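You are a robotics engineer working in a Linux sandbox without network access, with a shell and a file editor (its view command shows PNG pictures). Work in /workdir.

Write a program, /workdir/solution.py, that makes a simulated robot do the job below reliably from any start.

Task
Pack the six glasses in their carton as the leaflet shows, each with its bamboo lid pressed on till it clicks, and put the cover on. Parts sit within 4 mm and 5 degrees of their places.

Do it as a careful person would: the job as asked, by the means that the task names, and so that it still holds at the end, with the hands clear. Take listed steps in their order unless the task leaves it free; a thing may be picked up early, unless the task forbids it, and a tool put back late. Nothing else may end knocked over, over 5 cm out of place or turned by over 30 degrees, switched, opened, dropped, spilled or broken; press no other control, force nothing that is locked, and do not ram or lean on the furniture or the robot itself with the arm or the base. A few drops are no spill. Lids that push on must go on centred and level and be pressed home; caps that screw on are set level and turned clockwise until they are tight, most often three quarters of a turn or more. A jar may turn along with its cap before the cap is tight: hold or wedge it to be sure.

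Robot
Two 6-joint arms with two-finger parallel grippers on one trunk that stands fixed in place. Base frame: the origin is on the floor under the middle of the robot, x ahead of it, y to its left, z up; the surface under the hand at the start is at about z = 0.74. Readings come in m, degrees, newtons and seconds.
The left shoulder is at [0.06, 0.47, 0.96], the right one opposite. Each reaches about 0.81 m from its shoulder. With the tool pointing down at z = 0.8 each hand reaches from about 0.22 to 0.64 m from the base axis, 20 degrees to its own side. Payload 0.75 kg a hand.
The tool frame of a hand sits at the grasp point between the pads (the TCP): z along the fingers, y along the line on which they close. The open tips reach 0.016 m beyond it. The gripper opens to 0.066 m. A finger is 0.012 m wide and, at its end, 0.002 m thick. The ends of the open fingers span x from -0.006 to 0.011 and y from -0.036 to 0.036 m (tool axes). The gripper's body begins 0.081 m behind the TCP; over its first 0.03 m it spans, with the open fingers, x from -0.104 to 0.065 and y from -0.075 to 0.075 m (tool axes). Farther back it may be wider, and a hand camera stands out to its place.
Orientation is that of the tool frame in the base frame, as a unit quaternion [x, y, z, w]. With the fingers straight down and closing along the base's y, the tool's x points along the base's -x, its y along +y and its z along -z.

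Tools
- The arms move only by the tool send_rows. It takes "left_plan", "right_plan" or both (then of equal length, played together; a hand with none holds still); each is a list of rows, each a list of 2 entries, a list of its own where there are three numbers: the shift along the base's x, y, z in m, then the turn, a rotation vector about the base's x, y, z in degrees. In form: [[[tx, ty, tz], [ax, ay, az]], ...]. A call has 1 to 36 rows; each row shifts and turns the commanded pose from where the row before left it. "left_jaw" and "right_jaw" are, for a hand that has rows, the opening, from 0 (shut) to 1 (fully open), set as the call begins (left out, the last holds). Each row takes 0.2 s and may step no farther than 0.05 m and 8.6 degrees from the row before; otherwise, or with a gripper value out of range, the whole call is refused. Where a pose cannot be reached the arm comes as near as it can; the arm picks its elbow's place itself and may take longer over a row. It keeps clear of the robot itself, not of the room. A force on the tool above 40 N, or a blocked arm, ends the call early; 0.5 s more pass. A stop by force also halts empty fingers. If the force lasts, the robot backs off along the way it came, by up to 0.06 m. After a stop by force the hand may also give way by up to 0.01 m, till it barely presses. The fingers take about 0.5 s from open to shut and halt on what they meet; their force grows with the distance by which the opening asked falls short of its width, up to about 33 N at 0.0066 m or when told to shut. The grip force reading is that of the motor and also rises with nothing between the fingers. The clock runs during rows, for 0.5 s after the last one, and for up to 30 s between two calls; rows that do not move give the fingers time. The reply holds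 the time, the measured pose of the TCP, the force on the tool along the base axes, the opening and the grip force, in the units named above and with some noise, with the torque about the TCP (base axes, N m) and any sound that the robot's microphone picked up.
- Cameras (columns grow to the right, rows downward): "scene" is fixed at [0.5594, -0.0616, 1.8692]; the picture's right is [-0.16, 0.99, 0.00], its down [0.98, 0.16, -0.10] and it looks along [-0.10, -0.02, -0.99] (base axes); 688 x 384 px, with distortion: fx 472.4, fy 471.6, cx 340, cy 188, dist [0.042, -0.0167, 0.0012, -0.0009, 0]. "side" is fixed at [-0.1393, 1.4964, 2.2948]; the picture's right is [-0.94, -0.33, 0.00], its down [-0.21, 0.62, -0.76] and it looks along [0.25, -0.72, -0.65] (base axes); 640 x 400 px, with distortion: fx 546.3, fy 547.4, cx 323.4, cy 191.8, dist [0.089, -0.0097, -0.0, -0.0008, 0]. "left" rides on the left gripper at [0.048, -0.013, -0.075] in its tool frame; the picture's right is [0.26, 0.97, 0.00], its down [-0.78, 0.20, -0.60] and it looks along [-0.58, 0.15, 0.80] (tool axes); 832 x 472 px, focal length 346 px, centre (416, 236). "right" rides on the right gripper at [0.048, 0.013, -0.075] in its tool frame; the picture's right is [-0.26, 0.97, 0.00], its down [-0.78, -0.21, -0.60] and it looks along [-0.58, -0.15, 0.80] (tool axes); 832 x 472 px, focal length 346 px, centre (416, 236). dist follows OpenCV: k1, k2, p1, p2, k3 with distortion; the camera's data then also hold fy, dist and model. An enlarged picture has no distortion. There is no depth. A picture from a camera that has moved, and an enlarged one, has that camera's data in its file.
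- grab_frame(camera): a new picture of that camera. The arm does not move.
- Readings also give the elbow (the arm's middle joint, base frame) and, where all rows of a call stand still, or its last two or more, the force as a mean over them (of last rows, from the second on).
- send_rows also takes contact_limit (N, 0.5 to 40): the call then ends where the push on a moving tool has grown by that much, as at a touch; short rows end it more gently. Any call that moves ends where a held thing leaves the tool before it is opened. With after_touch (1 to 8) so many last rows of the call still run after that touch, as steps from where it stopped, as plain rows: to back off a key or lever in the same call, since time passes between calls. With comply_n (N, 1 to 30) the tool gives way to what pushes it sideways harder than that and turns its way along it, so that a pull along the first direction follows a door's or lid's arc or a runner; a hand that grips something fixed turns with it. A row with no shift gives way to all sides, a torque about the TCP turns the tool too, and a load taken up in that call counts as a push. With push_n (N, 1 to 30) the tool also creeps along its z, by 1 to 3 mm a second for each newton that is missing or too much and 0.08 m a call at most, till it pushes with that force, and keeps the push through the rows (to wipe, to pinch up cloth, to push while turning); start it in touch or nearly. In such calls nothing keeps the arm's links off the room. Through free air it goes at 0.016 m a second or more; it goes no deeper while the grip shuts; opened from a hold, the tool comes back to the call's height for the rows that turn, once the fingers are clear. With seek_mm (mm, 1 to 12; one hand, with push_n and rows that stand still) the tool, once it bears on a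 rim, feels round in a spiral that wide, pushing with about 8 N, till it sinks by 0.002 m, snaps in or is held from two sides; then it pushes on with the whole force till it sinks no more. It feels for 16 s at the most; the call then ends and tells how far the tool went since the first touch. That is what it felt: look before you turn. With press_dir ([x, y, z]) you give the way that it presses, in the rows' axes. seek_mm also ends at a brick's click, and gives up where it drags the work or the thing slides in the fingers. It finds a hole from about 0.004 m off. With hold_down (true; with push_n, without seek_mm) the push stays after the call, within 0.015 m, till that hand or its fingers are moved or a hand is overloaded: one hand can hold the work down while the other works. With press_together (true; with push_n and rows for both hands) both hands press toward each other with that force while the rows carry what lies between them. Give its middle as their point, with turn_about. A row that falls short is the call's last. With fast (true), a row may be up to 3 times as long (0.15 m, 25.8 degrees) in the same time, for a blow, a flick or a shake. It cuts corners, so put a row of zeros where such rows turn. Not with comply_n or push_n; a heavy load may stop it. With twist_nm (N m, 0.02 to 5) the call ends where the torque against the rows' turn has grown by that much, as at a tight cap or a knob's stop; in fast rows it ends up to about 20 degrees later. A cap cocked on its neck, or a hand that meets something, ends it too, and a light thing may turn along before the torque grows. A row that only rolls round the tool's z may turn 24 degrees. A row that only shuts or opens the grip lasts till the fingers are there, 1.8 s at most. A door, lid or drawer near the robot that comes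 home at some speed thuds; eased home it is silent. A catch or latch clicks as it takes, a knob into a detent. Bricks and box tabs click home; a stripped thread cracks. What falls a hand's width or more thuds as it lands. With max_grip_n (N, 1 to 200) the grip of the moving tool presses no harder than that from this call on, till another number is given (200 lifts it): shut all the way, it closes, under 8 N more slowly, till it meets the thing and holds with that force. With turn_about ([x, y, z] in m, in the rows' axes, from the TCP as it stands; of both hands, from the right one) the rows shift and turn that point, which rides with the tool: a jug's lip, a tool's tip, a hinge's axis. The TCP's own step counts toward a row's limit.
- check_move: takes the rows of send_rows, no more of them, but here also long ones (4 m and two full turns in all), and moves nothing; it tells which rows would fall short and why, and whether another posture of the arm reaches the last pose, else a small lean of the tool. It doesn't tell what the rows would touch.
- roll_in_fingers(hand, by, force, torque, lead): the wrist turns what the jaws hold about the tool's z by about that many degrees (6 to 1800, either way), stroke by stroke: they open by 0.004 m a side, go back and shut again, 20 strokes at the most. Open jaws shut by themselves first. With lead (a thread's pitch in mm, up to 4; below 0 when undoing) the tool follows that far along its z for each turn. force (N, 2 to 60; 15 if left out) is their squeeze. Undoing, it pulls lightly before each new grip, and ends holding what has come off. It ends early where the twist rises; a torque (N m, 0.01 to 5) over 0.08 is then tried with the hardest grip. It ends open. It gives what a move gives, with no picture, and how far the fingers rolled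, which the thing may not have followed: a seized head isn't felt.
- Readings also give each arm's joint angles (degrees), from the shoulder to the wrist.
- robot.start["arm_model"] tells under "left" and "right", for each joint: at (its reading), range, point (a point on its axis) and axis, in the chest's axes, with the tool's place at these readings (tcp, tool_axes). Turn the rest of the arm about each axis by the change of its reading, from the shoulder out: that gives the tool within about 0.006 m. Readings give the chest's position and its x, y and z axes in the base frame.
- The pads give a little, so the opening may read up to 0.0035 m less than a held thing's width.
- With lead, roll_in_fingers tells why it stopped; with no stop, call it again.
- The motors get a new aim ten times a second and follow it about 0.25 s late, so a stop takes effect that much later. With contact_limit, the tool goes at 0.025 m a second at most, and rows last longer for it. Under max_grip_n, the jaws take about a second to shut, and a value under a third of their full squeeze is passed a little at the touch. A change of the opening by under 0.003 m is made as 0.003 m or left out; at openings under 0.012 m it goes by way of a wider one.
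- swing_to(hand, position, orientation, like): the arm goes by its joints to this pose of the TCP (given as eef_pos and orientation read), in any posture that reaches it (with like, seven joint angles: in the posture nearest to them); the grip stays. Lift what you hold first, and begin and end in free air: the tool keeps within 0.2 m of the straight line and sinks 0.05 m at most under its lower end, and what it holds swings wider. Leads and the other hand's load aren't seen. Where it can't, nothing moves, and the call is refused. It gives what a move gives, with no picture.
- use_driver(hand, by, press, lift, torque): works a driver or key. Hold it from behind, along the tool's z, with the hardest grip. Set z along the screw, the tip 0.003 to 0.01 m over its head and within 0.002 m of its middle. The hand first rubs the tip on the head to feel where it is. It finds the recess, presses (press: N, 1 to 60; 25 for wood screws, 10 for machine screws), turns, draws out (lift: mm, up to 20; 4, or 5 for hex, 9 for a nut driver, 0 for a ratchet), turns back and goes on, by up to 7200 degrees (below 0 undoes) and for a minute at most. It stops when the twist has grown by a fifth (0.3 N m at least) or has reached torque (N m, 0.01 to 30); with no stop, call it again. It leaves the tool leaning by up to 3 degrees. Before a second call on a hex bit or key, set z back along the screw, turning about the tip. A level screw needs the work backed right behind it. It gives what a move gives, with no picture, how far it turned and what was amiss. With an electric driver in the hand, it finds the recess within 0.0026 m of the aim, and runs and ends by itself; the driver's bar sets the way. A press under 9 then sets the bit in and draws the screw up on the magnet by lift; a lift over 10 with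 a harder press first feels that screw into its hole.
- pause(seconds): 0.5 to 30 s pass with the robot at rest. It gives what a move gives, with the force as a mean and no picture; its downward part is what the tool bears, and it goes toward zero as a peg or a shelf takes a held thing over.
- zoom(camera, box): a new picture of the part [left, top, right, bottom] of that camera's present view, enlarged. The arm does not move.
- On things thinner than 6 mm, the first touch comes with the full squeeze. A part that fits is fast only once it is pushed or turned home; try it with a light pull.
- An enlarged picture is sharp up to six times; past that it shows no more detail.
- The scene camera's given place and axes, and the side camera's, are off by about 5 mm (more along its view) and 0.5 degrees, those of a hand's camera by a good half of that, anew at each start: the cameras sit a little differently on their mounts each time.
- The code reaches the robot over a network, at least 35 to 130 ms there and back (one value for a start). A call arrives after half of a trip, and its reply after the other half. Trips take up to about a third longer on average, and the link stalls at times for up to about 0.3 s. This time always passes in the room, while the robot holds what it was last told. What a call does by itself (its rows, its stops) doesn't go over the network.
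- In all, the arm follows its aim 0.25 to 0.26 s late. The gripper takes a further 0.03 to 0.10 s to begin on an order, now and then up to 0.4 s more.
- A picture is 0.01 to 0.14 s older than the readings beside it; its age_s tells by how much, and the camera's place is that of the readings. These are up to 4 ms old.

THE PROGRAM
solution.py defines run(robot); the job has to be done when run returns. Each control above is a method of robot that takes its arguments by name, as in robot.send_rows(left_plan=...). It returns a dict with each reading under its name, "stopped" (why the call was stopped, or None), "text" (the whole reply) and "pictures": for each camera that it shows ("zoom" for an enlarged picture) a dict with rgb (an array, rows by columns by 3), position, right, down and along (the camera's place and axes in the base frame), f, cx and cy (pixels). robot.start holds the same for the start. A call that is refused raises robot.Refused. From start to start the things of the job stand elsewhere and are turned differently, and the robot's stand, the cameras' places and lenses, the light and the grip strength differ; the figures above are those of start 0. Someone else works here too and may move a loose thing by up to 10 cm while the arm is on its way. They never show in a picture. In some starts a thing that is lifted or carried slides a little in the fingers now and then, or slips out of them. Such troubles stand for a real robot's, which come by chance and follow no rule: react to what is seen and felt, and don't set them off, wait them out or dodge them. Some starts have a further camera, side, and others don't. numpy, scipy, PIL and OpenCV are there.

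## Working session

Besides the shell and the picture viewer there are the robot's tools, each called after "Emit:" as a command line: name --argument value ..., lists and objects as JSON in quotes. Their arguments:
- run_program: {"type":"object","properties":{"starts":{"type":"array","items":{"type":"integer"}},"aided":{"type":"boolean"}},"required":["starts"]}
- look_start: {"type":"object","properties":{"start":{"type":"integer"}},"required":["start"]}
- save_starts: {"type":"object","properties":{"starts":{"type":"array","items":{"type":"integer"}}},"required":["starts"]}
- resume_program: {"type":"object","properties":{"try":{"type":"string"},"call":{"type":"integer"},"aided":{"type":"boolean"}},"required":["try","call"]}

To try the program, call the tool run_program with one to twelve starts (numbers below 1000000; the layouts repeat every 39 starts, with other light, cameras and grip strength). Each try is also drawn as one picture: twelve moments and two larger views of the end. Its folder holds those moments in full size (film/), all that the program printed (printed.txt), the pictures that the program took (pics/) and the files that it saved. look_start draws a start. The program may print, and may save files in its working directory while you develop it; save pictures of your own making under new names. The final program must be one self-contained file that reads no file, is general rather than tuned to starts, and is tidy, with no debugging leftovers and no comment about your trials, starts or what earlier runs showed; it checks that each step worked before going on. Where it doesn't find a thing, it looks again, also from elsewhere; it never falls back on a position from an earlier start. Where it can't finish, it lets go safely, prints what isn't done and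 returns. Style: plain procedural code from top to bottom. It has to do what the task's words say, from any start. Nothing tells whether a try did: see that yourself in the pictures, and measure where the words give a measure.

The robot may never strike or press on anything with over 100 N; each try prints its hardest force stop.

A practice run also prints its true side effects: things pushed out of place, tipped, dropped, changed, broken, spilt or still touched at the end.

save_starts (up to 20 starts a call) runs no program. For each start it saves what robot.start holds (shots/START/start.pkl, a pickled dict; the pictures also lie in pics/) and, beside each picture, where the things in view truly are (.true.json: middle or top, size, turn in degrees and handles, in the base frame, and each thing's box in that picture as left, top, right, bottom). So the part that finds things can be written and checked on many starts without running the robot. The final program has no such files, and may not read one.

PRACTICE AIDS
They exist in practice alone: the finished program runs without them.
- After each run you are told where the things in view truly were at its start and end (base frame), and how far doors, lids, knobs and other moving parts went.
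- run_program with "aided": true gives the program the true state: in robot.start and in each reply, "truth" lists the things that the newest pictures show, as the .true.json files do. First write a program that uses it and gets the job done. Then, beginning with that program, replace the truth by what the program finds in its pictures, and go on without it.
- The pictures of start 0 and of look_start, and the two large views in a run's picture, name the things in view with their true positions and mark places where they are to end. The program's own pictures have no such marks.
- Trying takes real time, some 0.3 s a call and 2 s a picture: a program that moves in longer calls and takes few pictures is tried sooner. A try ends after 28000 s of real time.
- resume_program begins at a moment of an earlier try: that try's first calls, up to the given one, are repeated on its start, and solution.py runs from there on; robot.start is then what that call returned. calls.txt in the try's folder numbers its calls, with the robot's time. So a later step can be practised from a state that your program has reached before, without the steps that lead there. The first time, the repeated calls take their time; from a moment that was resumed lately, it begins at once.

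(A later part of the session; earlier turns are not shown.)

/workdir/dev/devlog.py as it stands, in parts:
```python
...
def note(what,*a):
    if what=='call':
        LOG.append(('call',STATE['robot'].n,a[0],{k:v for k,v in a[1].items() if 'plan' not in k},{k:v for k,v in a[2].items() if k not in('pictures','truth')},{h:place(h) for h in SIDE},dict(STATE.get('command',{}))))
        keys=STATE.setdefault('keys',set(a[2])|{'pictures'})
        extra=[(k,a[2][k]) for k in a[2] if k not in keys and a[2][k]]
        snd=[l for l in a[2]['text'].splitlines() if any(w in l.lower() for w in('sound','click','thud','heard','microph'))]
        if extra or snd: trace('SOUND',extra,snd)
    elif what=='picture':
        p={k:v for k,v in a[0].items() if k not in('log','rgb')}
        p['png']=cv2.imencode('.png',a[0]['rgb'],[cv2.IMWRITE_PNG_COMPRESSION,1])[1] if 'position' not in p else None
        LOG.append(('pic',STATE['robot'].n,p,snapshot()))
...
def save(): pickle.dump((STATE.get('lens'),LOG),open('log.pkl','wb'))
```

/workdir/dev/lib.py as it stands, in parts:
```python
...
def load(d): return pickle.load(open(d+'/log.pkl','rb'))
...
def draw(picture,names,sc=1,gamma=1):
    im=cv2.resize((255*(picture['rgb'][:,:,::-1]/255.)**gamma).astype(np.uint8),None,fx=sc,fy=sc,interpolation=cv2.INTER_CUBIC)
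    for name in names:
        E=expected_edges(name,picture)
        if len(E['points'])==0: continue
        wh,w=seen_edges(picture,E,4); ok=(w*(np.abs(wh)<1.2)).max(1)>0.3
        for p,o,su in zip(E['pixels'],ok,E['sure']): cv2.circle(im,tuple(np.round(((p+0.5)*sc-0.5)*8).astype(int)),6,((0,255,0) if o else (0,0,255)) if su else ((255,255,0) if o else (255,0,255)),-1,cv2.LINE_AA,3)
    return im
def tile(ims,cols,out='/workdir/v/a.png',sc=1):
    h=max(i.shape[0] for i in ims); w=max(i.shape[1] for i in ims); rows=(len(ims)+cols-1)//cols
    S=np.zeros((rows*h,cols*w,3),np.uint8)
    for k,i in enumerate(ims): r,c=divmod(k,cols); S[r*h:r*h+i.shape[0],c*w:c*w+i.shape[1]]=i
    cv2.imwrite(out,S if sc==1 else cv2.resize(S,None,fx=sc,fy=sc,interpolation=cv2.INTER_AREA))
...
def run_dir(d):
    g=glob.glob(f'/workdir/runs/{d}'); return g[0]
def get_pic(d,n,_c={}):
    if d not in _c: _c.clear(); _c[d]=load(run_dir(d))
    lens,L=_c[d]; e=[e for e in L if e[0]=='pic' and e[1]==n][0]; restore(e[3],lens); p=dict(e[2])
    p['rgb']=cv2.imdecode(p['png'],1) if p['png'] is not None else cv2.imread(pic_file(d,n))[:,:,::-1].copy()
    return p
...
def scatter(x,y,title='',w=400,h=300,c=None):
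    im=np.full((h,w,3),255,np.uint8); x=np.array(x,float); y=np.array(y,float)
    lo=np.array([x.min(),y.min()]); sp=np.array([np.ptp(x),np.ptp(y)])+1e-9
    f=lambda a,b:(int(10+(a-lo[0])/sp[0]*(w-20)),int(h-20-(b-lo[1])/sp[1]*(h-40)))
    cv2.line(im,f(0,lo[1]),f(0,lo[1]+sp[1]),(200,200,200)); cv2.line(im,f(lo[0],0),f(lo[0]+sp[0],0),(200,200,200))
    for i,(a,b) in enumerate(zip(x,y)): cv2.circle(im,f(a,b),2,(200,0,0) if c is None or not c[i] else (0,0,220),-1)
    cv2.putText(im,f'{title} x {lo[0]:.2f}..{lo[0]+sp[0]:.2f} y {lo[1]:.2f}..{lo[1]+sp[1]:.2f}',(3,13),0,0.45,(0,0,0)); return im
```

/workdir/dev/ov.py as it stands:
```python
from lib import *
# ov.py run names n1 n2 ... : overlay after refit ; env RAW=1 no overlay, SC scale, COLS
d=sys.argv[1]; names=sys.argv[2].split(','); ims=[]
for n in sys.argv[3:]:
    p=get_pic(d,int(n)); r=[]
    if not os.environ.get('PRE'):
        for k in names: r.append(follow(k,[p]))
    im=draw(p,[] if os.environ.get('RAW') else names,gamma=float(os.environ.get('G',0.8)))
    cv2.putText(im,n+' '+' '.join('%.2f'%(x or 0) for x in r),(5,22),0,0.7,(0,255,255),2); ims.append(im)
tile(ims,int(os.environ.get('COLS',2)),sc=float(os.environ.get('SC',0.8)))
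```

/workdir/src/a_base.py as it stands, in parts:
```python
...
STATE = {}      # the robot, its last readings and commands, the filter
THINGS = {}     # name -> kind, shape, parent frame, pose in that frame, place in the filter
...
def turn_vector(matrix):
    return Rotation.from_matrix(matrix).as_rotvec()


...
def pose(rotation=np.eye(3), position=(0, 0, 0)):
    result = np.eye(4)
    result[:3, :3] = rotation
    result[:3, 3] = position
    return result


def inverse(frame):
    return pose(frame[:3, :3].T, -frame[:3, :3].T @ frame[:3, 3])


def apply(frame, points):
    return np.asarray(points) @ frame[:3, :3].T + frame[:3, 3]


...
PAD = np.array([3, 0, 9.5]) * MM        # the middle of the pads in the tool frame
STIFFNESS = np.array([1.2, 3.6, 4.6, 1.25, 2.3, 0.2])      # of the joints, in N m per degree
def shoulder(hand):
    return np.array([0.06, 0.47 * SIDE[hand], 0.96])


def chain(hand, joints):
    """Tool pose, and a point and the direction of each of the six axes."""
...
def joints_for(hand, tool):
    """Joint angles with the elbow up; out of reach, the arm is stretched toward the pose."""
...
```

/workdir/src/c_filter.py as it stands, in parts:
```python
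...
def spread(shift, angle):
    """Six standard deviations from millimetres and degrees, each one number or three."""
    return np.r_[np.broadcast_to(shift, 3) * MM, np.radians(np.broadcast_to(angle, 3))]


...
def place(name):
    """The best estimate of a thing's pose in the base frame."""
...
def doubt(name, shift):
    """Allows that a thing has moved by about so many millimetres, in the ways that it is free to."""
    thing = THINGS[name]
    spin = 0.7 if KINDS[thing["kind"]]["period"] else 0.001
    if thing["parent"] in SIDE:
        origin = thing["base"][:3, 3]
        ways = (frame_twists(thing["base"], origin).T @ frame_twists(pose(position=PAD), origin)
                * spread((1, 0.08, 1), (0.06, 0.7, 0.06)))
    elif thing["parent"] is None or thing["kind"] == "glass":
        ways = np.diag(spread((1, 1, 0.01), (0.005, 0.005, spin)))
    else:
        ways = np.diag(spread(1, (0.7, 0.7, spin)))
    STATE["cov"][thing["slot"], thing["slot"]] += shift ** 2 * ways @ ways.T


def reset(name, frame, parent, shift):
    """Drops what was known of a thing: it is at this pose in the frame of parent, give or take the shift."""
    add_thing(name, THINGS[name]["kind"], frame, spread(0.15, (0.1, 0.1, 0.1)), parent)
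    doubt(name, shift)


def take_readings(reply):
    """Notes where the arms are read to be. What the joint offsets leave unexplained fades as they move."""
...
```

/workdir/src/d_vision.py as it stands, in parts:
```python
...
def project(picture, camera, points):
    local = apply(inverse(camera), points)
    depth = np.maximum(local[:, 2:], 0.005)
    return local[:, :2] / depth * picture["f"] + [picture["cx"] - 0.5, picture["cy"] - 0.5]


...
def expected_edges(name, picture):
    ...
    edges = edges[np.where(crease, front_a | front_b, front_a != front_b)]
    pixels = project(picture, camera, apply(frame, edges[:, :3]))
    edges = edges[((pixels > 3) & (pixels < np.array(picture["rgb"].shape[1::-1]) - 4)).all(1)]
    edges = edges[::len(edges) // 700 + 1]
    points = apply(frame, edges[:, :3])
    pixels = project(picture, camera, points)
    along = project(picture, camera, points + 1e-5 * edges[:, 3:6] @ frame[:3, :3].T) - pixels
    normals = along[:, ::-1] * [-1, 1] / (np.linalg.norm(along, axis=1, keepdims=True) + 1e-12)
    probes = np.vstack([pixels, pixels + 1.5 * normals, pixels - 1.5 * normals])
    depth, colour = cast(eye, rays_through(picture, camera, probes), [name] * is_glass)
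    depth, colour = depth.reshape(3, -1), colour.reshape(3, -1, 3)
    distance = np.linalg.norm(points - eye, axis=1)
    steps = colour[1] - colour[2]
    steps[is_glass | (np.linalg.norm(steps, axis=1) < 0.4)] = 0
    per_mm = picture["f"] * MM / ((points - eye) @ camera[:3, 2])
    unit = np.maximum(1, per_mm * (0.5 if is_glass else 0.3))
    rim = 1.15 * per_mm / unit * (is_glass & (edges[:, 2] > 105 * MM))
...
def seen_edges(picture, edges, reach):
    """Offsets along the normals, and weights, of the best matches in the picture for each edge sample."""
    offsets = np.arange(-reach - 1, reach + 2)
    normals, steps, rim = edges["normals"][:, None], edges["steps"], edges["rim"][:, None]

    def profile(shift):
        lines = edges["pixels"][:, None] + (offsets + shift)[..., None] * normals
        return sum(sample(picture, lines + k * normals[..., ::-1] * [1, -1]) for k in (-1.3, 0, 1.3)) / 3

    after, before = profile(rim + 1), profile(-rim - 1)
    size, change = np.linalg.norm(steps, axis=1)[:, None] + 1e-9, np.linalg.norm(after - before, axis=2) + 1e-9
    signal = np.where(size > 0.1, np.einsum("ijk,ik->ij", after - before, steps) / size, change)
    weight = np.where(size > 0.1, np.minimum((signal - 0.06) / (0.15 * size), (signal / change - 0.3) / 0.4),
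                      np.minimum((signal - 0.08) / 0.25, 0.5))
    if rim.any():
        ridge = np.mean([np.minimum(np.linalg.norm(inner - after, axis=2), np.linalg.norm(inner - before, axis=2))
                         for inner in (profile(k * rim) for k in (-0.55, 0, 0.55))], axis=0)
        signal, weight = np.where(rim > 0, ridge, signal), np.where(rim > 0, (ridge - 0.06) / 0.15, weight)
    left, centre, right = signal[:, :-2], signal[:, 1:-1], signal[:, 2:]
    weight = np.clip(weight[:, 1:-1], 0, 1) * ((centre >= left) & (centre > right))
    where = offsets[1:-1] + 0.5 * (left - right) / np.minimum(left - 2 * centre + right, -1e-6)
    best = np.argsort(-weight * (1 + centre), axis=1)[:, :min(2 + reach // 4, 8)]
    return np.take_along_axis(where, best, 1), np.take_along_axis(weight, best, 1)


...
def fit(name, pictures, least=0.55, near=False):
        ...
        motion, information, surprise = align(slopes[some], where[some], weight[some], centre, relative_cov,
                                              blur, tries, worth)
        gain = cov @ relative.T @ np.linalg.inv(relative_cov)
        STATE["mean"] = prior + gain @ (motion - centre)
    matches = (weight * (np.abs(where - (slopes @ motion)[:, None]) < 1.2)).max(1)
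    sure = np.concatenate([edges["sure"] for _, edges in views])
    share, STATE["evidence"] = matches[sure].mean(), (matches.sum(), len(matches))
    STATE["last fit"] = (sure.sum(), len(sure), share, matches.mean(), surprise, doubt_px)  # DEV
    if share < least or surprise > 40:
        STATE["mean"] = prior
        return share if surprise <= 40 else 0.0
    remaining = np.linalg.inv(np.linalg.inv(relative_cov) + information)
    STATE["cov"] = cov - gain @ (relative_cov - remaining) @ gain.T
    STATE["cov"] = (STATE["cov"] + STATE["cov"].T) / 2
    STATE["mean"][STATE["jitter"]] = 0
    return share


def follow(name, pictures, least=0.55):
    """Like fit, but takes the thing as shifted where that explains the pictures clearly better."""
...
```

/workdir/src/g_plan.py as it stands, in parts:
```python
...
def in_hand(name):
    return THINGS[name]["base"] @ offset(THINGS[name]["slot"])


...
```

```bash
cd /workdir; sed -i "s/extra=\[(k,a\[2\]\[k\]) for k in a\[2\] if k not in keys and a\[2\]\[k\]\]/extra=a[2].get('heard')/; s/if extra or snd: trace('SOUND',extra,snd)/if extra: trace('SOUND',extra)/" dev/devlog.py; for d in runs/017*; do grep -v "SOUND.*\[\]$" $d/trace.txt | sed 's/np.float64//g; s/SOUND.*\[.heard/SOUND/' > $d/t.txt; done; grep -h "SOUND\|=====" runs/017_start28/t.txt | tail -12; cd dev; cat c6.py; cat > t.py <<'EOF'
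from lib import *
rows=[];ims=[]
for d in ('017_start0','017_start28'):
  lens,L=load(run_dir(d)); R=[]
  for e in L:
    if e[0]!='call' or e[2]!='send_rows': continue
    r=e[4]; h='left'
    if e[6][h] is None: continue
    read=pose(Rotation.from_quat(r[h+'_orientation']).as_matrix(),r[h+'_eef_pos']); q=joints_for(h,read); qc=joints_for(h,e[6][h])
    _,pv,ax=chain(h,q); F=np.array(r[h+'_contact_force']); M=np.array(r[h+'_moment'])
    tau=np.cross(ax,read[:3,3]-pv)@F+ax@M
    R.append(np.r_[e[1],q,qc-q,tau,np.hypot(*(read[:2,3]-shoulder(h)[:2]))])
  R=np.array(R); np.save(d+'.npy',R)
  for j in (1,2,4):
    w=R[:,7+j]+R[:,13+j]/STIFFNESS[j]
    ims+=[scatter(R[:,7+j],R[:,13+j],f'j{j} tau vs lead',w=300,h=250),scatter(R[:,19],w,f'j{j} w vs reach',w=300,h=250)]
tile(ims,6)
EOF
python3 t.py
```

```text
 401   602 ===== glass3
 437   654 ===== glass4
 472   702 ===== glass5
 505   750 ===== lid0
 571   847 ===== lid1
 602   895 SOUND: snap']
 617   915 ===== lid2
 643   953 SOUND: snap']
 660   975 ===== lid3
 692  1022 SOUND: snap']
 709  1044 ===== lid4
 755  1109 ===== lid5
from lib import *
D=[]
for d in sys.argv[1:]:
  lens,L=load('../runs/'+d)
  for h in SIDE:
    for e in L:
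        if e[0]!='call': continue
        r=e[4]
        if e[2]!='send_rows' or r['stopped'] or e[6].get(h) is None or (h=='left' and e[1]<30): continue
        q=np.delete(r[h+'_joint angles'],2); c=joints_for(h,e[6][h]); T,piv,ax=chain(h,q)
        tau=np.cross(ax,T[:3,3]-piv)@r[h+'_contact_force']+ax@r[h+'_moment']
        D.append(np.r_[c-q,tau,r[h+'_contact_force'],h=='left'])
D=np.array(D); print(len(D))
tile([scatter(D[:,j],-D[:,6+j],f'j{j+1}',c=D[:,-1]) for j in range(6)],3)
```

View /workdir/v/a.png

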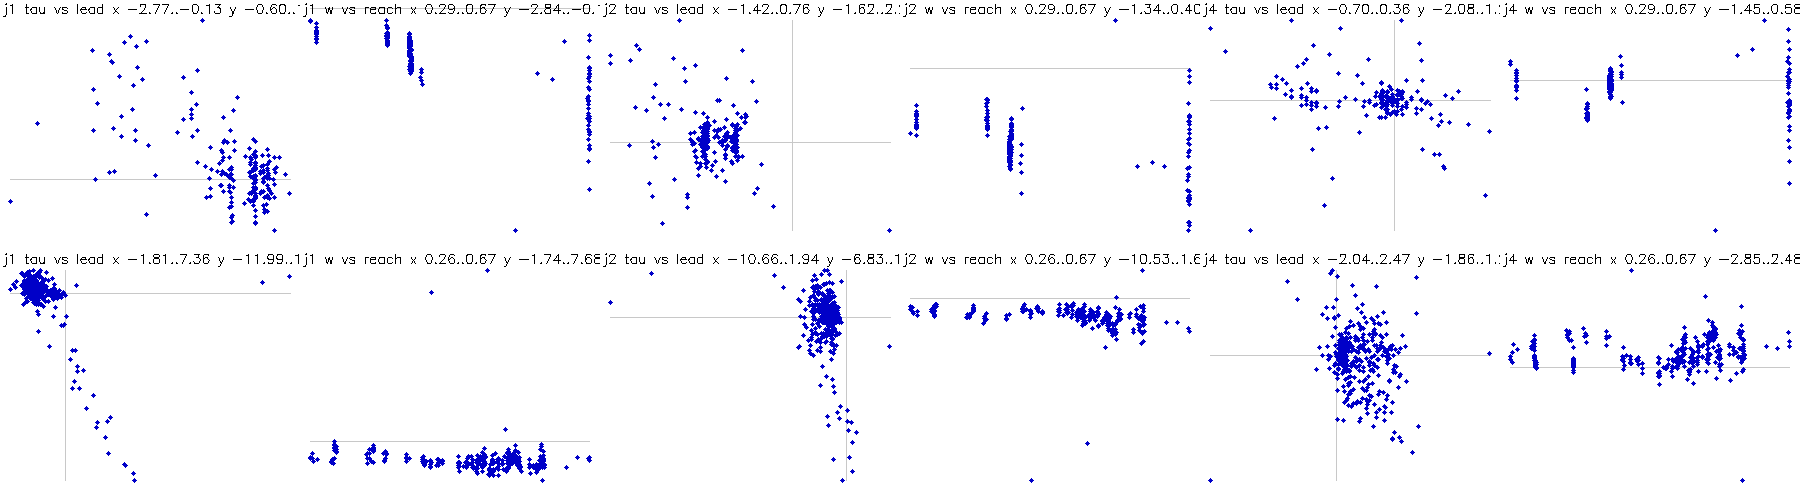

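```bash
cd /workdir/dev; cat > t.py <<'EOF'
from lib import *
np.set_printoptions(precision=2,suppress=True,linewidth=200,floatmode='fixed')
lens,L=load(run_dir('017_start0'))
for e in L:
    if e[0]!='call' or not 268<e[1]<312: continue
    r=e[4]; h='left'
    read=pose(Rotation.from_quat(r[h+'_orientation']).as_matrix(),r[h+'_eef_pos']); q=joints_for(h,read); qc=joints_for(h,e[6][h])
    _,pv,ax=chain(h,q); F=np.array(r[h+'_contact_force']); M=np.array(r[h+'_moment'])
    tau=np.cross(ax,read[:3,3]-pv)@F+ax@M
    print(e[1],'z%.1f'%(read[2,3]*1e3),q[[1,2,4]],'lead',(qc-q)[[1,2,4]],'tau',tau[[1,2,4]],'w',(qc-q+tau/STIFFNESS)[[1,2,4]],'d',(e[6][h]-read)[:3,3]*1e3)
print(r['text'])
for n in (278,280,285,295):
    get_pic('017_start0',n); print(STATE['lead']['left'].T)
EOF
python3 t.py
```

```text
269 z903.4 [24.88 89.81 73.15] lead [-0.89 -0.78  0.22] tau [ 0.02 -0.03  0.04] w [-0.89 -0.79  0.23] d [ 4.09 -1.75 10.83]
271 z876.7 [26.59 92.56 67.84] lead [-0.92 -0.24 -0.11] tau [-0.21 -0.40 -0.23] w [-0.98 -0.33 -0.21] d [ 3.77 -0.51  8.69]
272 z875.6 [26.51 93.03 67.57] lead [-0.88 -0.59  0.18] tau [-0.20 -0.62 -0.34] w [-0.93 -0.72  0.03] d [ 3.85 -1.70  9.70]
274 z845.7 [28.94 95.53 62.37] lead [-0.67 -0.73  0.17] tau [-0.43 -0.61 -0.22] w [-0.79 -0.86  0.07] d [ 4.22 -3.07  8.44]
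276 z845.2 [28.95 95.61 62.18] lead [-0.68 -0.81  0.36] tau [-0.51 -1.01 -0.50] w [-0.82 -1.03  0.14] d [ 4.22 -2.87  8.94]
277 z877.6 [25.69 93.94 66.42] lead [-1.06 -0.66  0.21] tau [ 0.85  0.16 -0.35] w [-0.83 -0.63  0.05] d [ 4.54 -1.85 11.69]
279 z939.6 [51.62 35.92 62.19] lead [-2.51 -0.15 -0.26] tau [ 0.67 -1.18 -1.69] w [-2.32 -0.40 -1.00] d [ 2.43 -0.13 30.96]
282 z936.0 [49.42 41.19 57.88] lead [-1.99 -0.37 -0.26] tau [ 1.09  0.38 -0.12] w [-1.68 -0.29 -0.31] d [ 1.25 -1.83 26.47]
283 z934.5 [49.35 41.67 57.34] lead [-1.97 -1.01  0.34] tau [ 0.00 -1.51 -1.52] w [-1.96 -1.34 -0.32] d [ 2.24 -1.30 29.61]
284 z939.9 [49.33 40.76 58.00] lead [-1.98 -0.30 -0.24] tau [ 0.59 -0.95 -1.25] w [-1.82 -0.50 -0.78] d [ 1.25 -1.31 25.84]
287 z924.8 [49.41 43.41 55.51] lead [-1.99 -0.67 -0.13] tau [ 1.55  0.20 -0.52] w [-1.56 -0.62 -0.36] d [ 1.68 -2.68 28.42]
290 z912.1 [49.46 45.73 53.20] lead [-1.83 -0.86 -0.21] tau [ 1.51  0.61 -0.10] w [-1.41 -0.73 -0.25] d [ 2.68 -3.68 28.11]
291 z905.2 [49.52 47.25 50.80] lead [-1.40 -0.82  0.15] tau [ 0.05 -0.95 -0.86] w [-1.39 -1.02 -0.22] d [ 2.07 -2.75 22.00]
292 z892.5 [49.74 49.18 48.92] lead [-1.00 -1.42  0.09] tau [1.32 1.62 0.92] w [-0.64 -1.07  0.49] d [ 3.66 -4.61 21.69]
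293 z881.8 [50.59 49.65 47.49] lead [-1.14 -0.76 -0.33] tau [0.73 0.57 0.28] w [-0.94 -0.63 -0.21] d [ 3.43 -3.96 19.39]
294 z890.1 [50.60 47.95 49.37] lead [-1.83 -0.27 -0.31] tau [ 0.09 -0.85 -0.79] w [-1.80 -0.46 -0.65] d [ 2.43 -2.89 24.07]
297 z881.2 [50.67 49.64 47.36] lead [-1.00 -1.07  0.14] tau [ 0.21 -0.28 -0.30] w [-0.94 -1.13  0.01] d [ 2.44 -4.16 19.08]
298 z886.7 [50.72 48.27 49.29] lead [-1.72 -0.92  0.10] tau [ 0.52 -0.69 -0.79] w [-1.58 -1.07 -0.24] d [ 2.87 -3.90 26.60]
299 z887.8 [50.61 48.16 49.77] lead [-1.61 -0.83 -0.37] tau [1.13 1.13 0.55] w [-1.29 -0.59 -0.13] d [ 3.32 -4.73 25.53]
300 z891.2 [50.59 47.63 50.04] lead [-1.59 -0.31 -0.64] tau [0.59 1.13 0.78] w [-1.42 -0.07 -0.30] d [ 2.53 -3.84 22.13]
301 z884.3 [50.71 48.90 48.22] lead [-1.01 -0.39 -0.70] tau [0.90 1.71 1.16] w [-0.76 -0.02 -0.19] d [ 2.86 -3.74 16.05]
302 z890.0 [50.75 47.58 49.88] lead [-1.74 -0.28 -0.47] tau [1.24 0.77 0.26] w [-1.39 -0.12 -0.35] d [ 2.78 -3.18 23.36]
305 z882.1 [50.88 48.94 48.19] lead [-1.13 -0.56 -0.41] tau [1.22 0.79 0.28] w [-0.80 -0.39 -0.29] d [ 3.11 -3.59 18.16]
306 z888.9 [50.87 47.54 49.92] lead [-1.80 -0.39 -0.26] tau [ 0.61 -0.25 -0.44] w [-1.63 -0.44 -0.45] d [ 3.34 -2.64 24.37]
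309 z880.1 [50.88 49.26 48.06] lead [-1.05 -1.03 -0.21] tau [0.52 0.70 0.43] w [-0.91 -0.88 -0.03] d [ 3.71 -4.49 20.07]
310 z884.9 [50.78 48.27 49.83] lead [-1.63 -1.26 -0.10] tau [1.72 1.52 0.66] w [-1.16 -0.93  0.18] d [ 4.25 -5.14 28.28]
311 z886.4 [50.73 48.22 49.54] lead [-1.57 -1.22  0.19] tau [1.35 0.66 0.07] w [-1.20 -1.08  0.22] d [ 3.59 -4.27 26.80]
time: 456.1
left_eef_pos: [0.408, -0.1039, 0.8864]
left_orientation: [0.452, 0.85, -0.152, 0.226]
left_contact_force: [0.6, -0.6, -2.1]
left_moment: [0.01, -0.02, 0.02]
left_width: 0.0551
left_grip_force: 13.2
left_joint angles: [58.2, 50.9, 0.0, 47.9, 2.6, 49.7, 1.0]
left_elbow: [0.2031, 0.24, 1.1029]
right_eef_pos: [0.2283, -0.2415, 1.0181]
right_orientation: [-0.449, 0.862, 0.108, 0.209]
right_contact_force: [0.2, -0.2, -0.5]
right_moment: [0.02, -0.01, 0.0]
right_width: 0.066
right_grip_force: 0.1
right_joint angles: [53.0, -30.9, 0.0, 130.9, 1.1, 52.8, -2.7]
right_elbow: [-0.0019, -0.552, 1.248]
left joints allow a turn about the tool's z of: [170.0, -170.0]
chest position: [-0.0001, 0.0, 0.9601]
chest axes: [[1.0, 0.0, 0.0], [0.0, 1.0, 0.0], [0.0, 0.0, 1.0]]
[[-0.02 -0.82 -0.60 -0.16  0.01 -0.09]
 [ 0.11  0.65  0.32  0.19  0.16  0.15]]
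[[-0.02 -1.70 -0.38 -0.16 -0.07  0.01]
 [ 0.11  0.67  0.33  0.19  0.17  0.10]]
[[-0.02 -1.90 -0.50 -0.10 -0.07  0.01]
 [ 0.11  0.67  0.36  0.14  0.15  0.10]]
[[-0.02 -1.90 -0.50 -0.10 -0.07  0.01]
 [ 0.11  0.67  0.36  0.14  0.15  0.10]]
```

```bash
cd /workdir; sed -n '/===== glass4/,$p' runs/017_start7/t.txt | cut -c1-150 | tail -22; cd dev; PRE=1 SC=0.9 python3 ov.py 017_start7 "glass 4,carton" 491 492 494 495
```

```text
 486   706  look left glass 4:0.89
 489   712  look left right carton:0.85 glass 4:0.81
 489   712   off 0.6 height 105.7 lean 0.5 [0.2, -1.6, -0.7] 0.0554 slip [-0.65 -0.   -0.41] [-0.11 -0.6   0.04]
 492   714  look left right carton:0.88 glass 4:0.86
 492   714   off 0.8 height 85.0 lean 0.0 [2.2, -3.3, -0.7] 0.0554 slip [-0.5   0.04 -0.9 ] [-0.23 -0.64  0.07]
 495   717  look left right carton:0.86 glass 4:0.88
 495   717   off 3.0 height 75.0 lean 0.6 [0.5, -0.8, 4.2] 0.0554 slip [-0.5   0.05 -1.1 ] [-0.35 -0.81  0.1 ]
 496   720   blocked at 0.05900000000000001 ((0.007404647087914496), (0.06953021949823002)) [-1.9, 0.5, 7.3]
 500   726   blocked at 0.05900000000000001 ((0.005658117404771254), (0.06862636345436335)) [-2.7, 2.5, 4.7]
 504   732   blocked at 0.05900000000000001 ((0.005614408434093286), (0.0679933649210337)) [-1.7, 1.0, 8.4]
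 508   738   blocked at 0.05900000000000001 ((0.004484192202957041), (0.06792968756056761)) [-2.5, 1.2, 7.8]
 512   744   blocked at 0.05900000000000001 ((0.00333300337052154), (0.06793053807836658)) [-2.5, 4.3, 4.3]
 516   751   blocked at 0.05900000000000001 ((0.005456248596546651), (0.06993107745301341)) [-1.1, -0.2, 9.8]
 520   753    shifted glass 4 4 0.72 > 0.45 [119. 327. 169. 317.]
 520   753  look left right carton:0.86 glass 4:0.72
 520   753   off 3.3 height 77.9 lean 5.0 [0.1, -1.1, -0.8] 0.0558 slip [ 2.11 -0.22 -6.5 ] [-0.41 -5.72  0.13]
 522   758   blocked at 0.05900000000000001 ((0.0059938160283834925), (0.07188167004374613)) [-0.5, 0.9, 8.7]
 526   764   blocked at 0.05900000000000001 ((0.0048801036738146415), (0.07017411320807176)) [-1.8, 0.7, 9.6]
 530   770   blocked at 0.05900000000000001 ((0.005236833029485981), (0.06958726952424843)) [0.0, -2.1, 10.0]
 534   776   blocked at 0.05900000000000001 ((0.0038064339169493608), (0.0687126093134327)) [-2.2, 2.6, 7.8]
 538   782   blocked at 0.05900000000000001 ((0.003650293742801171), (0.06707286280549829)) [-1.1, 2.4, 7.8]
 538   782 UNFINISHED the glass 4 does not go in
```

View /workdir/v/a.png

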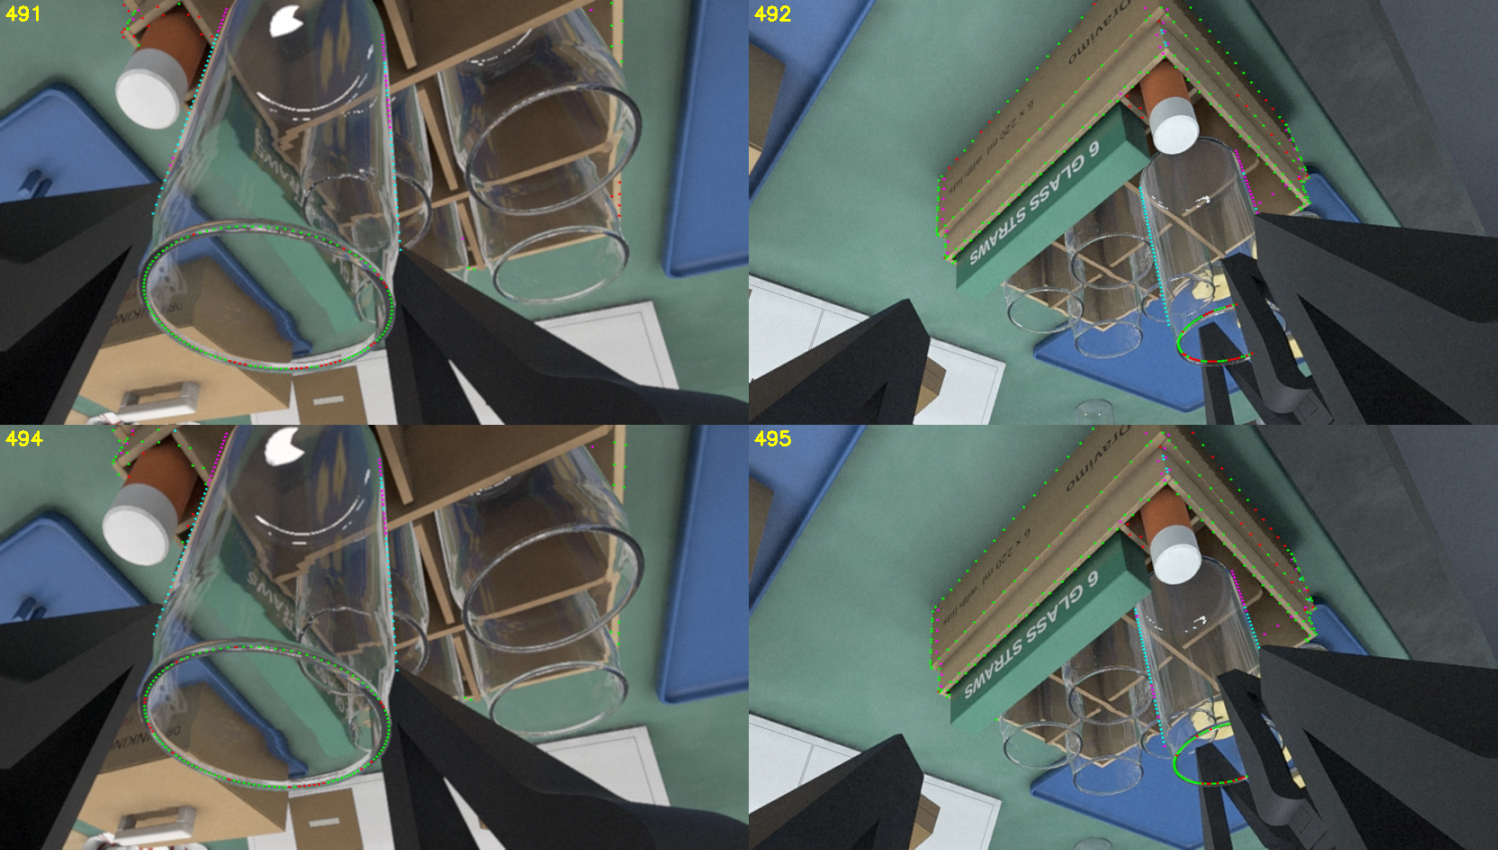

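```bash
cd /workdir; sed -n '/===== lid2/,/===== lid5/p' runs/017_start28/t.txt | cut -c1-150 | grep -v "look left lid\|at grip"; ls runs/017_start28; grep -i -c "snap\|click" runs/017_start28/calls.txt;  sed -n 690,694p runs/017_start28/calls.txt
```

```text
 617   915 ===== lid2
 617   915 plan lid 2 left tilt 0 score 0.78 yaw -120 to -211
 625   929  width 54.2 8.7
 630   938  look left right carton:0.84 glass 2:0.93 lid 2:0.69
 630   938   off 1.9 height 29.9 lean 0.4 [0.3, 0.0, 0.1] 0.0542 slip [-0.14 -0.01  0.77] [0.09 0.15 0.  ]
 635   943  look left right carton:0.83 glass 2:0.94 lid 2:0.71
 635   943   off 0.3 height 12.2 lean 0.1 [2.3, -4.4, 0.1] 0.0542 slip [-0.06  0.01  0.8 ] [ 0.11  0.03 -0.  ]
 638   946    shifted lid 2 4 0.68 > 0.59 [ 89. 182. 104. 185.]
 638   946  look left right carton:0.84 glass 2:0.74 lid 2:0.68
 638   946   off 1.9 height 3.3 lean 2.5 [-0.3, 0.9, -1.5] 0.0542 slip [0.1  0.02 0.5 ] [ 0.16 -2.31 -0.01]
 639   949   push 2 [ 0.7 -1. ] [-1.3, 2.3, 0.3]
 641   951   push 5 [ 1.81 -3.19] [-0.7, 1.1, 0.7]
 643   953 SOUND: snap']
 643   953   push 10 [  4.04 -10.64] [-1.9, 2.2, 3.9]
 645   956   push 15 [  5.2 -14.4] [0.7, -2.0, 8.1]
 647   960   push 20 [  6.48 -19.71] [-0.5, 0.3, 9.0]
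 649   964   push 25 [  7.37 -20.11] [-0.6, -0.5, 14.6]
 651   969   push 30 [  7.85 -20.61] [-0.8, 0.2, 21.0]
 654   969  look left right carton:0.86 glass 2:0.37 lid 2:-
 654   969   off 7.8 height -20.6 lean 2.2 [-0.8, 0.2, 21.0] 0.0553 slip [0.11 0.02 0.5 ] [ 0.16 -2.31 -0.01]
 660   975    shifted carton 4 0.85 > 0.73 [ 94. 160. 177. 240.]
 660   975  look left right carton:0.85 glass 2:0.22 lid 2:0.29
 660   975 placed lid 2 off 7.8 height -20.6 lean 2.2
 660   975 ===== lid3
 660   975 plan lid 4 left tilt 0 score 0.81 yaw -75 to 59
 670   994  width 54.1 8.6
 675  1004    shifted glass 3 4 0.91 > 0.00 [119. 225. 157. 209.]
 675  1004  look left right carton:0.81 glass 3:0.91 lid 4:0.73
 675  1004   off 3.7 height 32.0 lean 1.3 [-2.5, 3.4, -1.2] 0.0541 slip [ 0.13 -0.   -0.17] [ 0.04 -0.76 -0.  ]
 678  1006  look left right carton:0.83 glass 3:0.84 lid 4:0.78
 678  1006   off 1.2 height 13.6 lean 0.3 [-0.1, -0.8, -0.3] 0.0541 slip [ 0.21 -0.   -0.2 ] [ 0.04 -0.85 -0.  ]
 684  1012  look left right carton:0.81 glass 3:0.89 lid 4:0.77
 684  1012   off 1.0 height 13.7 lean 0.6 [0.4, 0.3, -1.0] 0.0541 slip [ 0.18 -0.   -0.17] [ 0.03 -0.87 -0.  ]
 687  1015  look left right carton:0.84 glass 3:0.90 lid 4:0.77
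 687  1015   off 1.2 height 4.2 lean 0.2 [-2.2, 1.5, -1.3] 0.0541 slip [ 0.32 -0.   -0.25] [ 0.04 -0.87 -0.  ]
 688  1018   push 2 [ 1.29 -0.92] [-0.8, 1.5, 0.4]
 690  1020   push 5 [ 1.86 -3.8 ] [0.4, -0.6, 1.2]
 692  1022 SOUND: snap']
 692  1022   push 10 [ 1.97 -7.12] [3.4, -4.1, 6.0]
 694  1025   push 15 [  3.41 -10.39] [0.7, 1.0, 3.3]
 696  1029   push 20 [  3.59 -10.61] [1.1, -1.4, 11.4]
 698  1033   push 25 [  5.11 -15.94] [1.9, -1.5, 13.7]
 700  1038   push 30 [  5.21 -17.04] [-0.6, 0.3, 17.0]
 703  1038    shifted carton 4 0.83 > 0.00 [ 75. 155. 149. 205.]
 703  1038    shifted lid 4 14 0.55 > 0.36 [  7.  19.  94. 196.]
 703  1038  look left right carton:0.83 glass 3:0.31 lid 4:0.55
 703  1038   off 3.3 height 0.1 lean 1.6 [-0.6, 0.3, 17.0] 0.0547 slip [ -0.43   0.62 -17.78] [ 2.02 -1.05 -0.04]
 709  1044  look left right carton:0.85 glass 3:0.66 lid 4:0.82
 709  1044 placed lid 4 off 0.8 height 1.4 lean 1.1
 709  1044 ===== lid4
 709  1044 plan lid 3 left tilt 0 score 0.80 yaw -75 to 59
 719  1062  width 52.9 9.3
 725  1074  look left right carton:0.85 glass 6:0.92 lid 3:0.73
 725  1074   off 2.7 height 31.2 lean 1.1 [-1.3, 2.0, -0.6] 0.0529 slip [-0.11 -0.06 -0.45] [ 0.01 -0.48 -0.  ]
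 730  1079  look left right carton:0.83 glass 6:0.95 lid 3:0.77
 730  1079   off 0.6 height 13.5 lean 0.2 [2.3, -4.6, 0.7] 0.0529 slip [-0.   -0.07 -0.44] [ 0.03 -0.65 -0.  ]
 733  1081  look left right carton:0.84 glass 6:0.93 lid 3:0.79
 733  1081   off 1.7 height 5.1 lean 0.4 [-0.8, 0.9, -0.4] 0.0529 slip [ 0.1  -0.1  -0.54] [ 0.05 -0.86 -0.  ]
 734  1084   push 2 [1.02 0.23] [-0.4, 1.8, 1.1]
 736  1086   push 5 [0.73 0.02] [-0.5, 0.9, 2.7]
 738  1089   push 10 [ 0.66 -0.18] [0.4, -2.3, 10.0]
 740  1091   push 15 [ 0.71 -0.28] [-2.3, 1.7, 16.0]
 742  1094   push 20 [  4.28 -14.08] [2.1, -4.0, 10.6]
 744  1098   push 25 [  4.28 -10.34] [-2.9, 3.6, 19.1]
 746  1102   push 30 [  4.88 -11.44] [-0.3, 1.2, 22.2]
 749  1102    shifted lid 3 4 0.75 > 0.12 [ 11.  80. 118. 184.]
 749  1102  look left right carton:0.86 glass 6:0.25 lid 3:0.75
 749  1102   off 4.3 height 3.9 lean 1.8 [-0.3, 1.2, 22.2] 0.0542 slip [  2.3    0.44 -15.61] [ 0.88 -1.4  -0.  ]
 755  1109  look left right carton:0.84 glass 6:0.81 lid 3:0.80
 755  1109 placed lid 3 off 2.8 height 1.2 lean 0.9
 755  1109 ===== lid5
calls.txt
ck_calibrate.pkl
ck_carton.pkl
ck_glass0.pkl
ck_glass1.pkl
ck_glass2.pkl
ck_glass3.pkl
ck_glass4.pkl
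ck_glass5.pkl
ck_lid0.pkl
ck_lid1.pkl
ck_lid2.pkl
ck_lid3.pkl
ck_lid4.pkl
ck_lid5.pkl
ck_long.pkl
ck_short0.pkl
ck_short1.pkl
ck_straw.pkl
ck_survey.pkl
ck_tube.pkl
film
film.png
log.pkl
pics
printed.txt
solution.py
t.txt
trace.txt
0
690 1019.7 s send_rows
691 1019.8 s zoom
692 1022.4 s send_rows
693 1022.5 s zoom
694 1025.3 s send_rows
```

```bash
cd /workdir/dev; cat > t.py <<'EOF'
from lib import *
ims=[]
d='017_start28'
lens,L=load(run_dir(d)); N=[e[1] for e in L if e[0]=='pic' and 545<e[1]<572 and e[2]['camera'].startswith('right')]
N+=[e[1] for e in L if e[0]=='pic' and 594<e[1]<604 and e[2]['camera'].startswith('right')]
print(N)
for n in N:
    p=get_pic(d,n); g='glass 4' if n<572 else 'glass 5'; cam=place(p['camera']); X=apply(place(g),(0,0,0.112)); c=project(p,cam,X[None])[0]; r=p['f']/np.linalg.norm(X-cam[:3,3])*0.05
    im=draw(p,[],gamma=0.7); M=np.array([[170/r,0,170-c[0]*170/r],[0,170/r,170-c[1]*170/r]])
    im=cv2.warpAffine(im,M,(340,340),flags=cv2.INTER_CUBIC)[::-1,::-1].copy()
    cv2.putText(im,'%d'%n,(5,22),0,0.7,(0,255,255),2); ims.append(im)
tile(ims,5)
EOF
python3 t.py
```

```text
[546, 549, 551, 553, 555, 557, 559, 561, 563, 565, 571, 595, 597, 599, 601, 603]
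```

View /workdir/v/a.png

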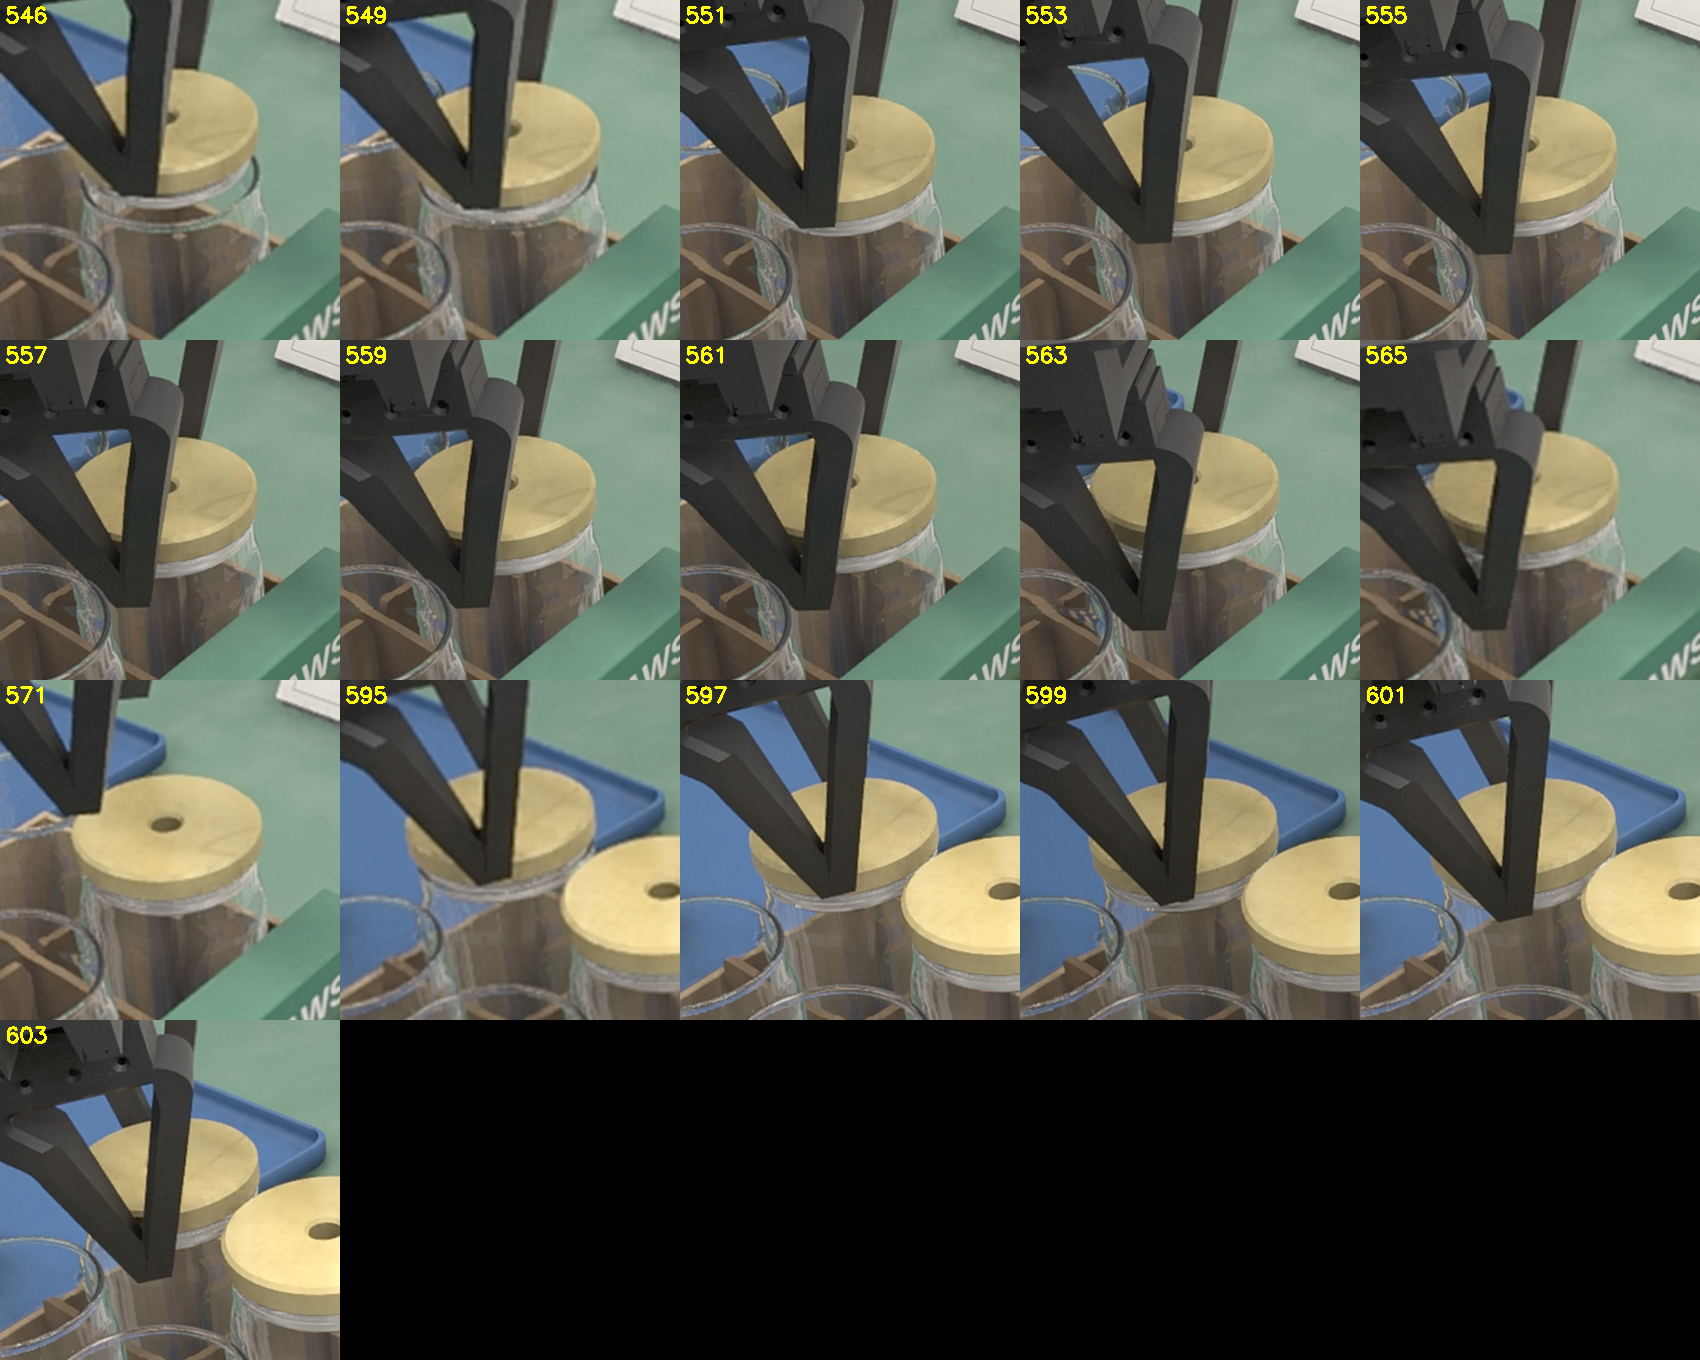

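```bash
cd /workdir; python3 - <<'EOF'
p='src/d_vision.py'; s=open(p).read()
s=s.replace('''    probes = np.vstack([pixels, pixels + 1.5 * normals''','''    outward = pixels - project(picture, camera, apply(frame, edges[:, :3] * [0, 0, 1]))
    normals[(normals * outward).sum(1) < 0] *= -1
    probes = np.vstack([pixels, pixels + 1.5 * normals''')
s=s.replace('''        signal, weight = np.where(rim > 0, ridge, signal), np.where(rim > 0, (ridge - 0.06) / 0.15, weight)
''','''        outermost = change - np.maximum(*[np.linalg.norm(profile(rim + k) - after, axis=2) for k in (2.5, 4.5)])
        signal = np.where(rim > 0, ridge, change)
        weight = np.where(rim > 0, (ridge - 0.06) / 0.15, np.minimum(outermost / 0.15, 0.8))
''')
s=s.replace('''    if share < least or surprise > 40:
        STATE["mean"] = prior
        return share if surprise <= 40 else 0.0
''','''    if surprise > 40:
        share, STATE["evidence"] = 0.0, (0, len(matches))
    if share < least:
        STATE["mean"] = prior
        return share
''')
open(p,'w').write(s)
p='src/c_filter.py'; s=open(p).read()
s=s.replace('''        origin = thing["base"][:3, 3]
''','''        origin, rock = thing["base"][:3, 3], 0.2 + 10 * STATE["reply"][thing["parent"] + "_width"]
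''')
s=s.replace("spread((1, 0.08, 1), (0.06, 0.7, 0.06))","spread((1, 0.15, 1), (rock, 0.7, 0.12))")
open(p,'w').write(s)
EOF
cd dev; cat > rp.py <<'EOF'
from lib import *
# replay: run name first last
d,name,a,b=sys.argv[1],sys.argv[2],int(sys.argv[3]),int(sys.argv[4])
p=get_pic(d,a); lens,L=load(run_dir(d)); t=THINGS[name]; reset(name,t['base'],t['parent'],1); base=t['base'].copy()
E=[e for e in L if a<=e[1]<=b]; P=[]; ims=[]
for i,e in enumerate(E):
    if e[0]=='call': take_readings(e[4])
    else:
        keep=dict(STATE),{n:dict(t) for n,t in THINGS.items()}; P.append(get_pic(d,e[1])); STATE.update(keep[0]); THINGS.update(keep[1])
        if i+1<len(E) and E[i+1][0]=='pic': continue
        c=follow('carton',P); doubt(name,0.2); s=follow(name,P); lf=STATE['last fit']
        dl=in_hand(name)@inverse(base); print(e[1],c and round(c,2),s and round(s,2),np.round(lf,2),'pad shift',(apply(dl,PAD)-PAD)*1e3,'rot',np.degrees(turn_vector(dl[:3,:3])),'in carton',(inverse(place('carton'))@place(name))[:3,3]*1e3)
        ims+=[draw(p,[name,'carton'],gamma=0.8) for p in P]; P=[]
tile(ims[-int(os.environ.get('N',4)):],2,sc=0.9)
EOF
python3 rp.py 017_start7 "glass 4" 486 495
```

```text
486 None 0.83 [120.   196.     0.83   0.76   0.09   8.86] pad shift [ 0.295 -0.044 -0.473] rot [-0.613  0.423  0.012] in carton [-200.031 -186.817   36.933]
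489 0.85 0.79 [189.   313.     0.84   0.78   6.89   9.17] pad shift [ 0.189 -0.046 -0.617] rot [-0.827  0.047  0.003] in carton [ 63.181  16.288 110.314]
492 0.87 0.89 [188.   321.     0.89   0.81   6.32   0.77] pad shift [ 0.142 -0.009 -0.752] rot [-0.798 -0.133 -0.03 ] in carton [62.243 17.726 89.339]
495 0.87 0.9 [188.   325.     0.9    0.82   6.39   0.74] pad shift [ 0.209  0.004 -0.775] rot [-1.04  -0.413 -0.055] in carton [59.69  17.719 78.785]
```

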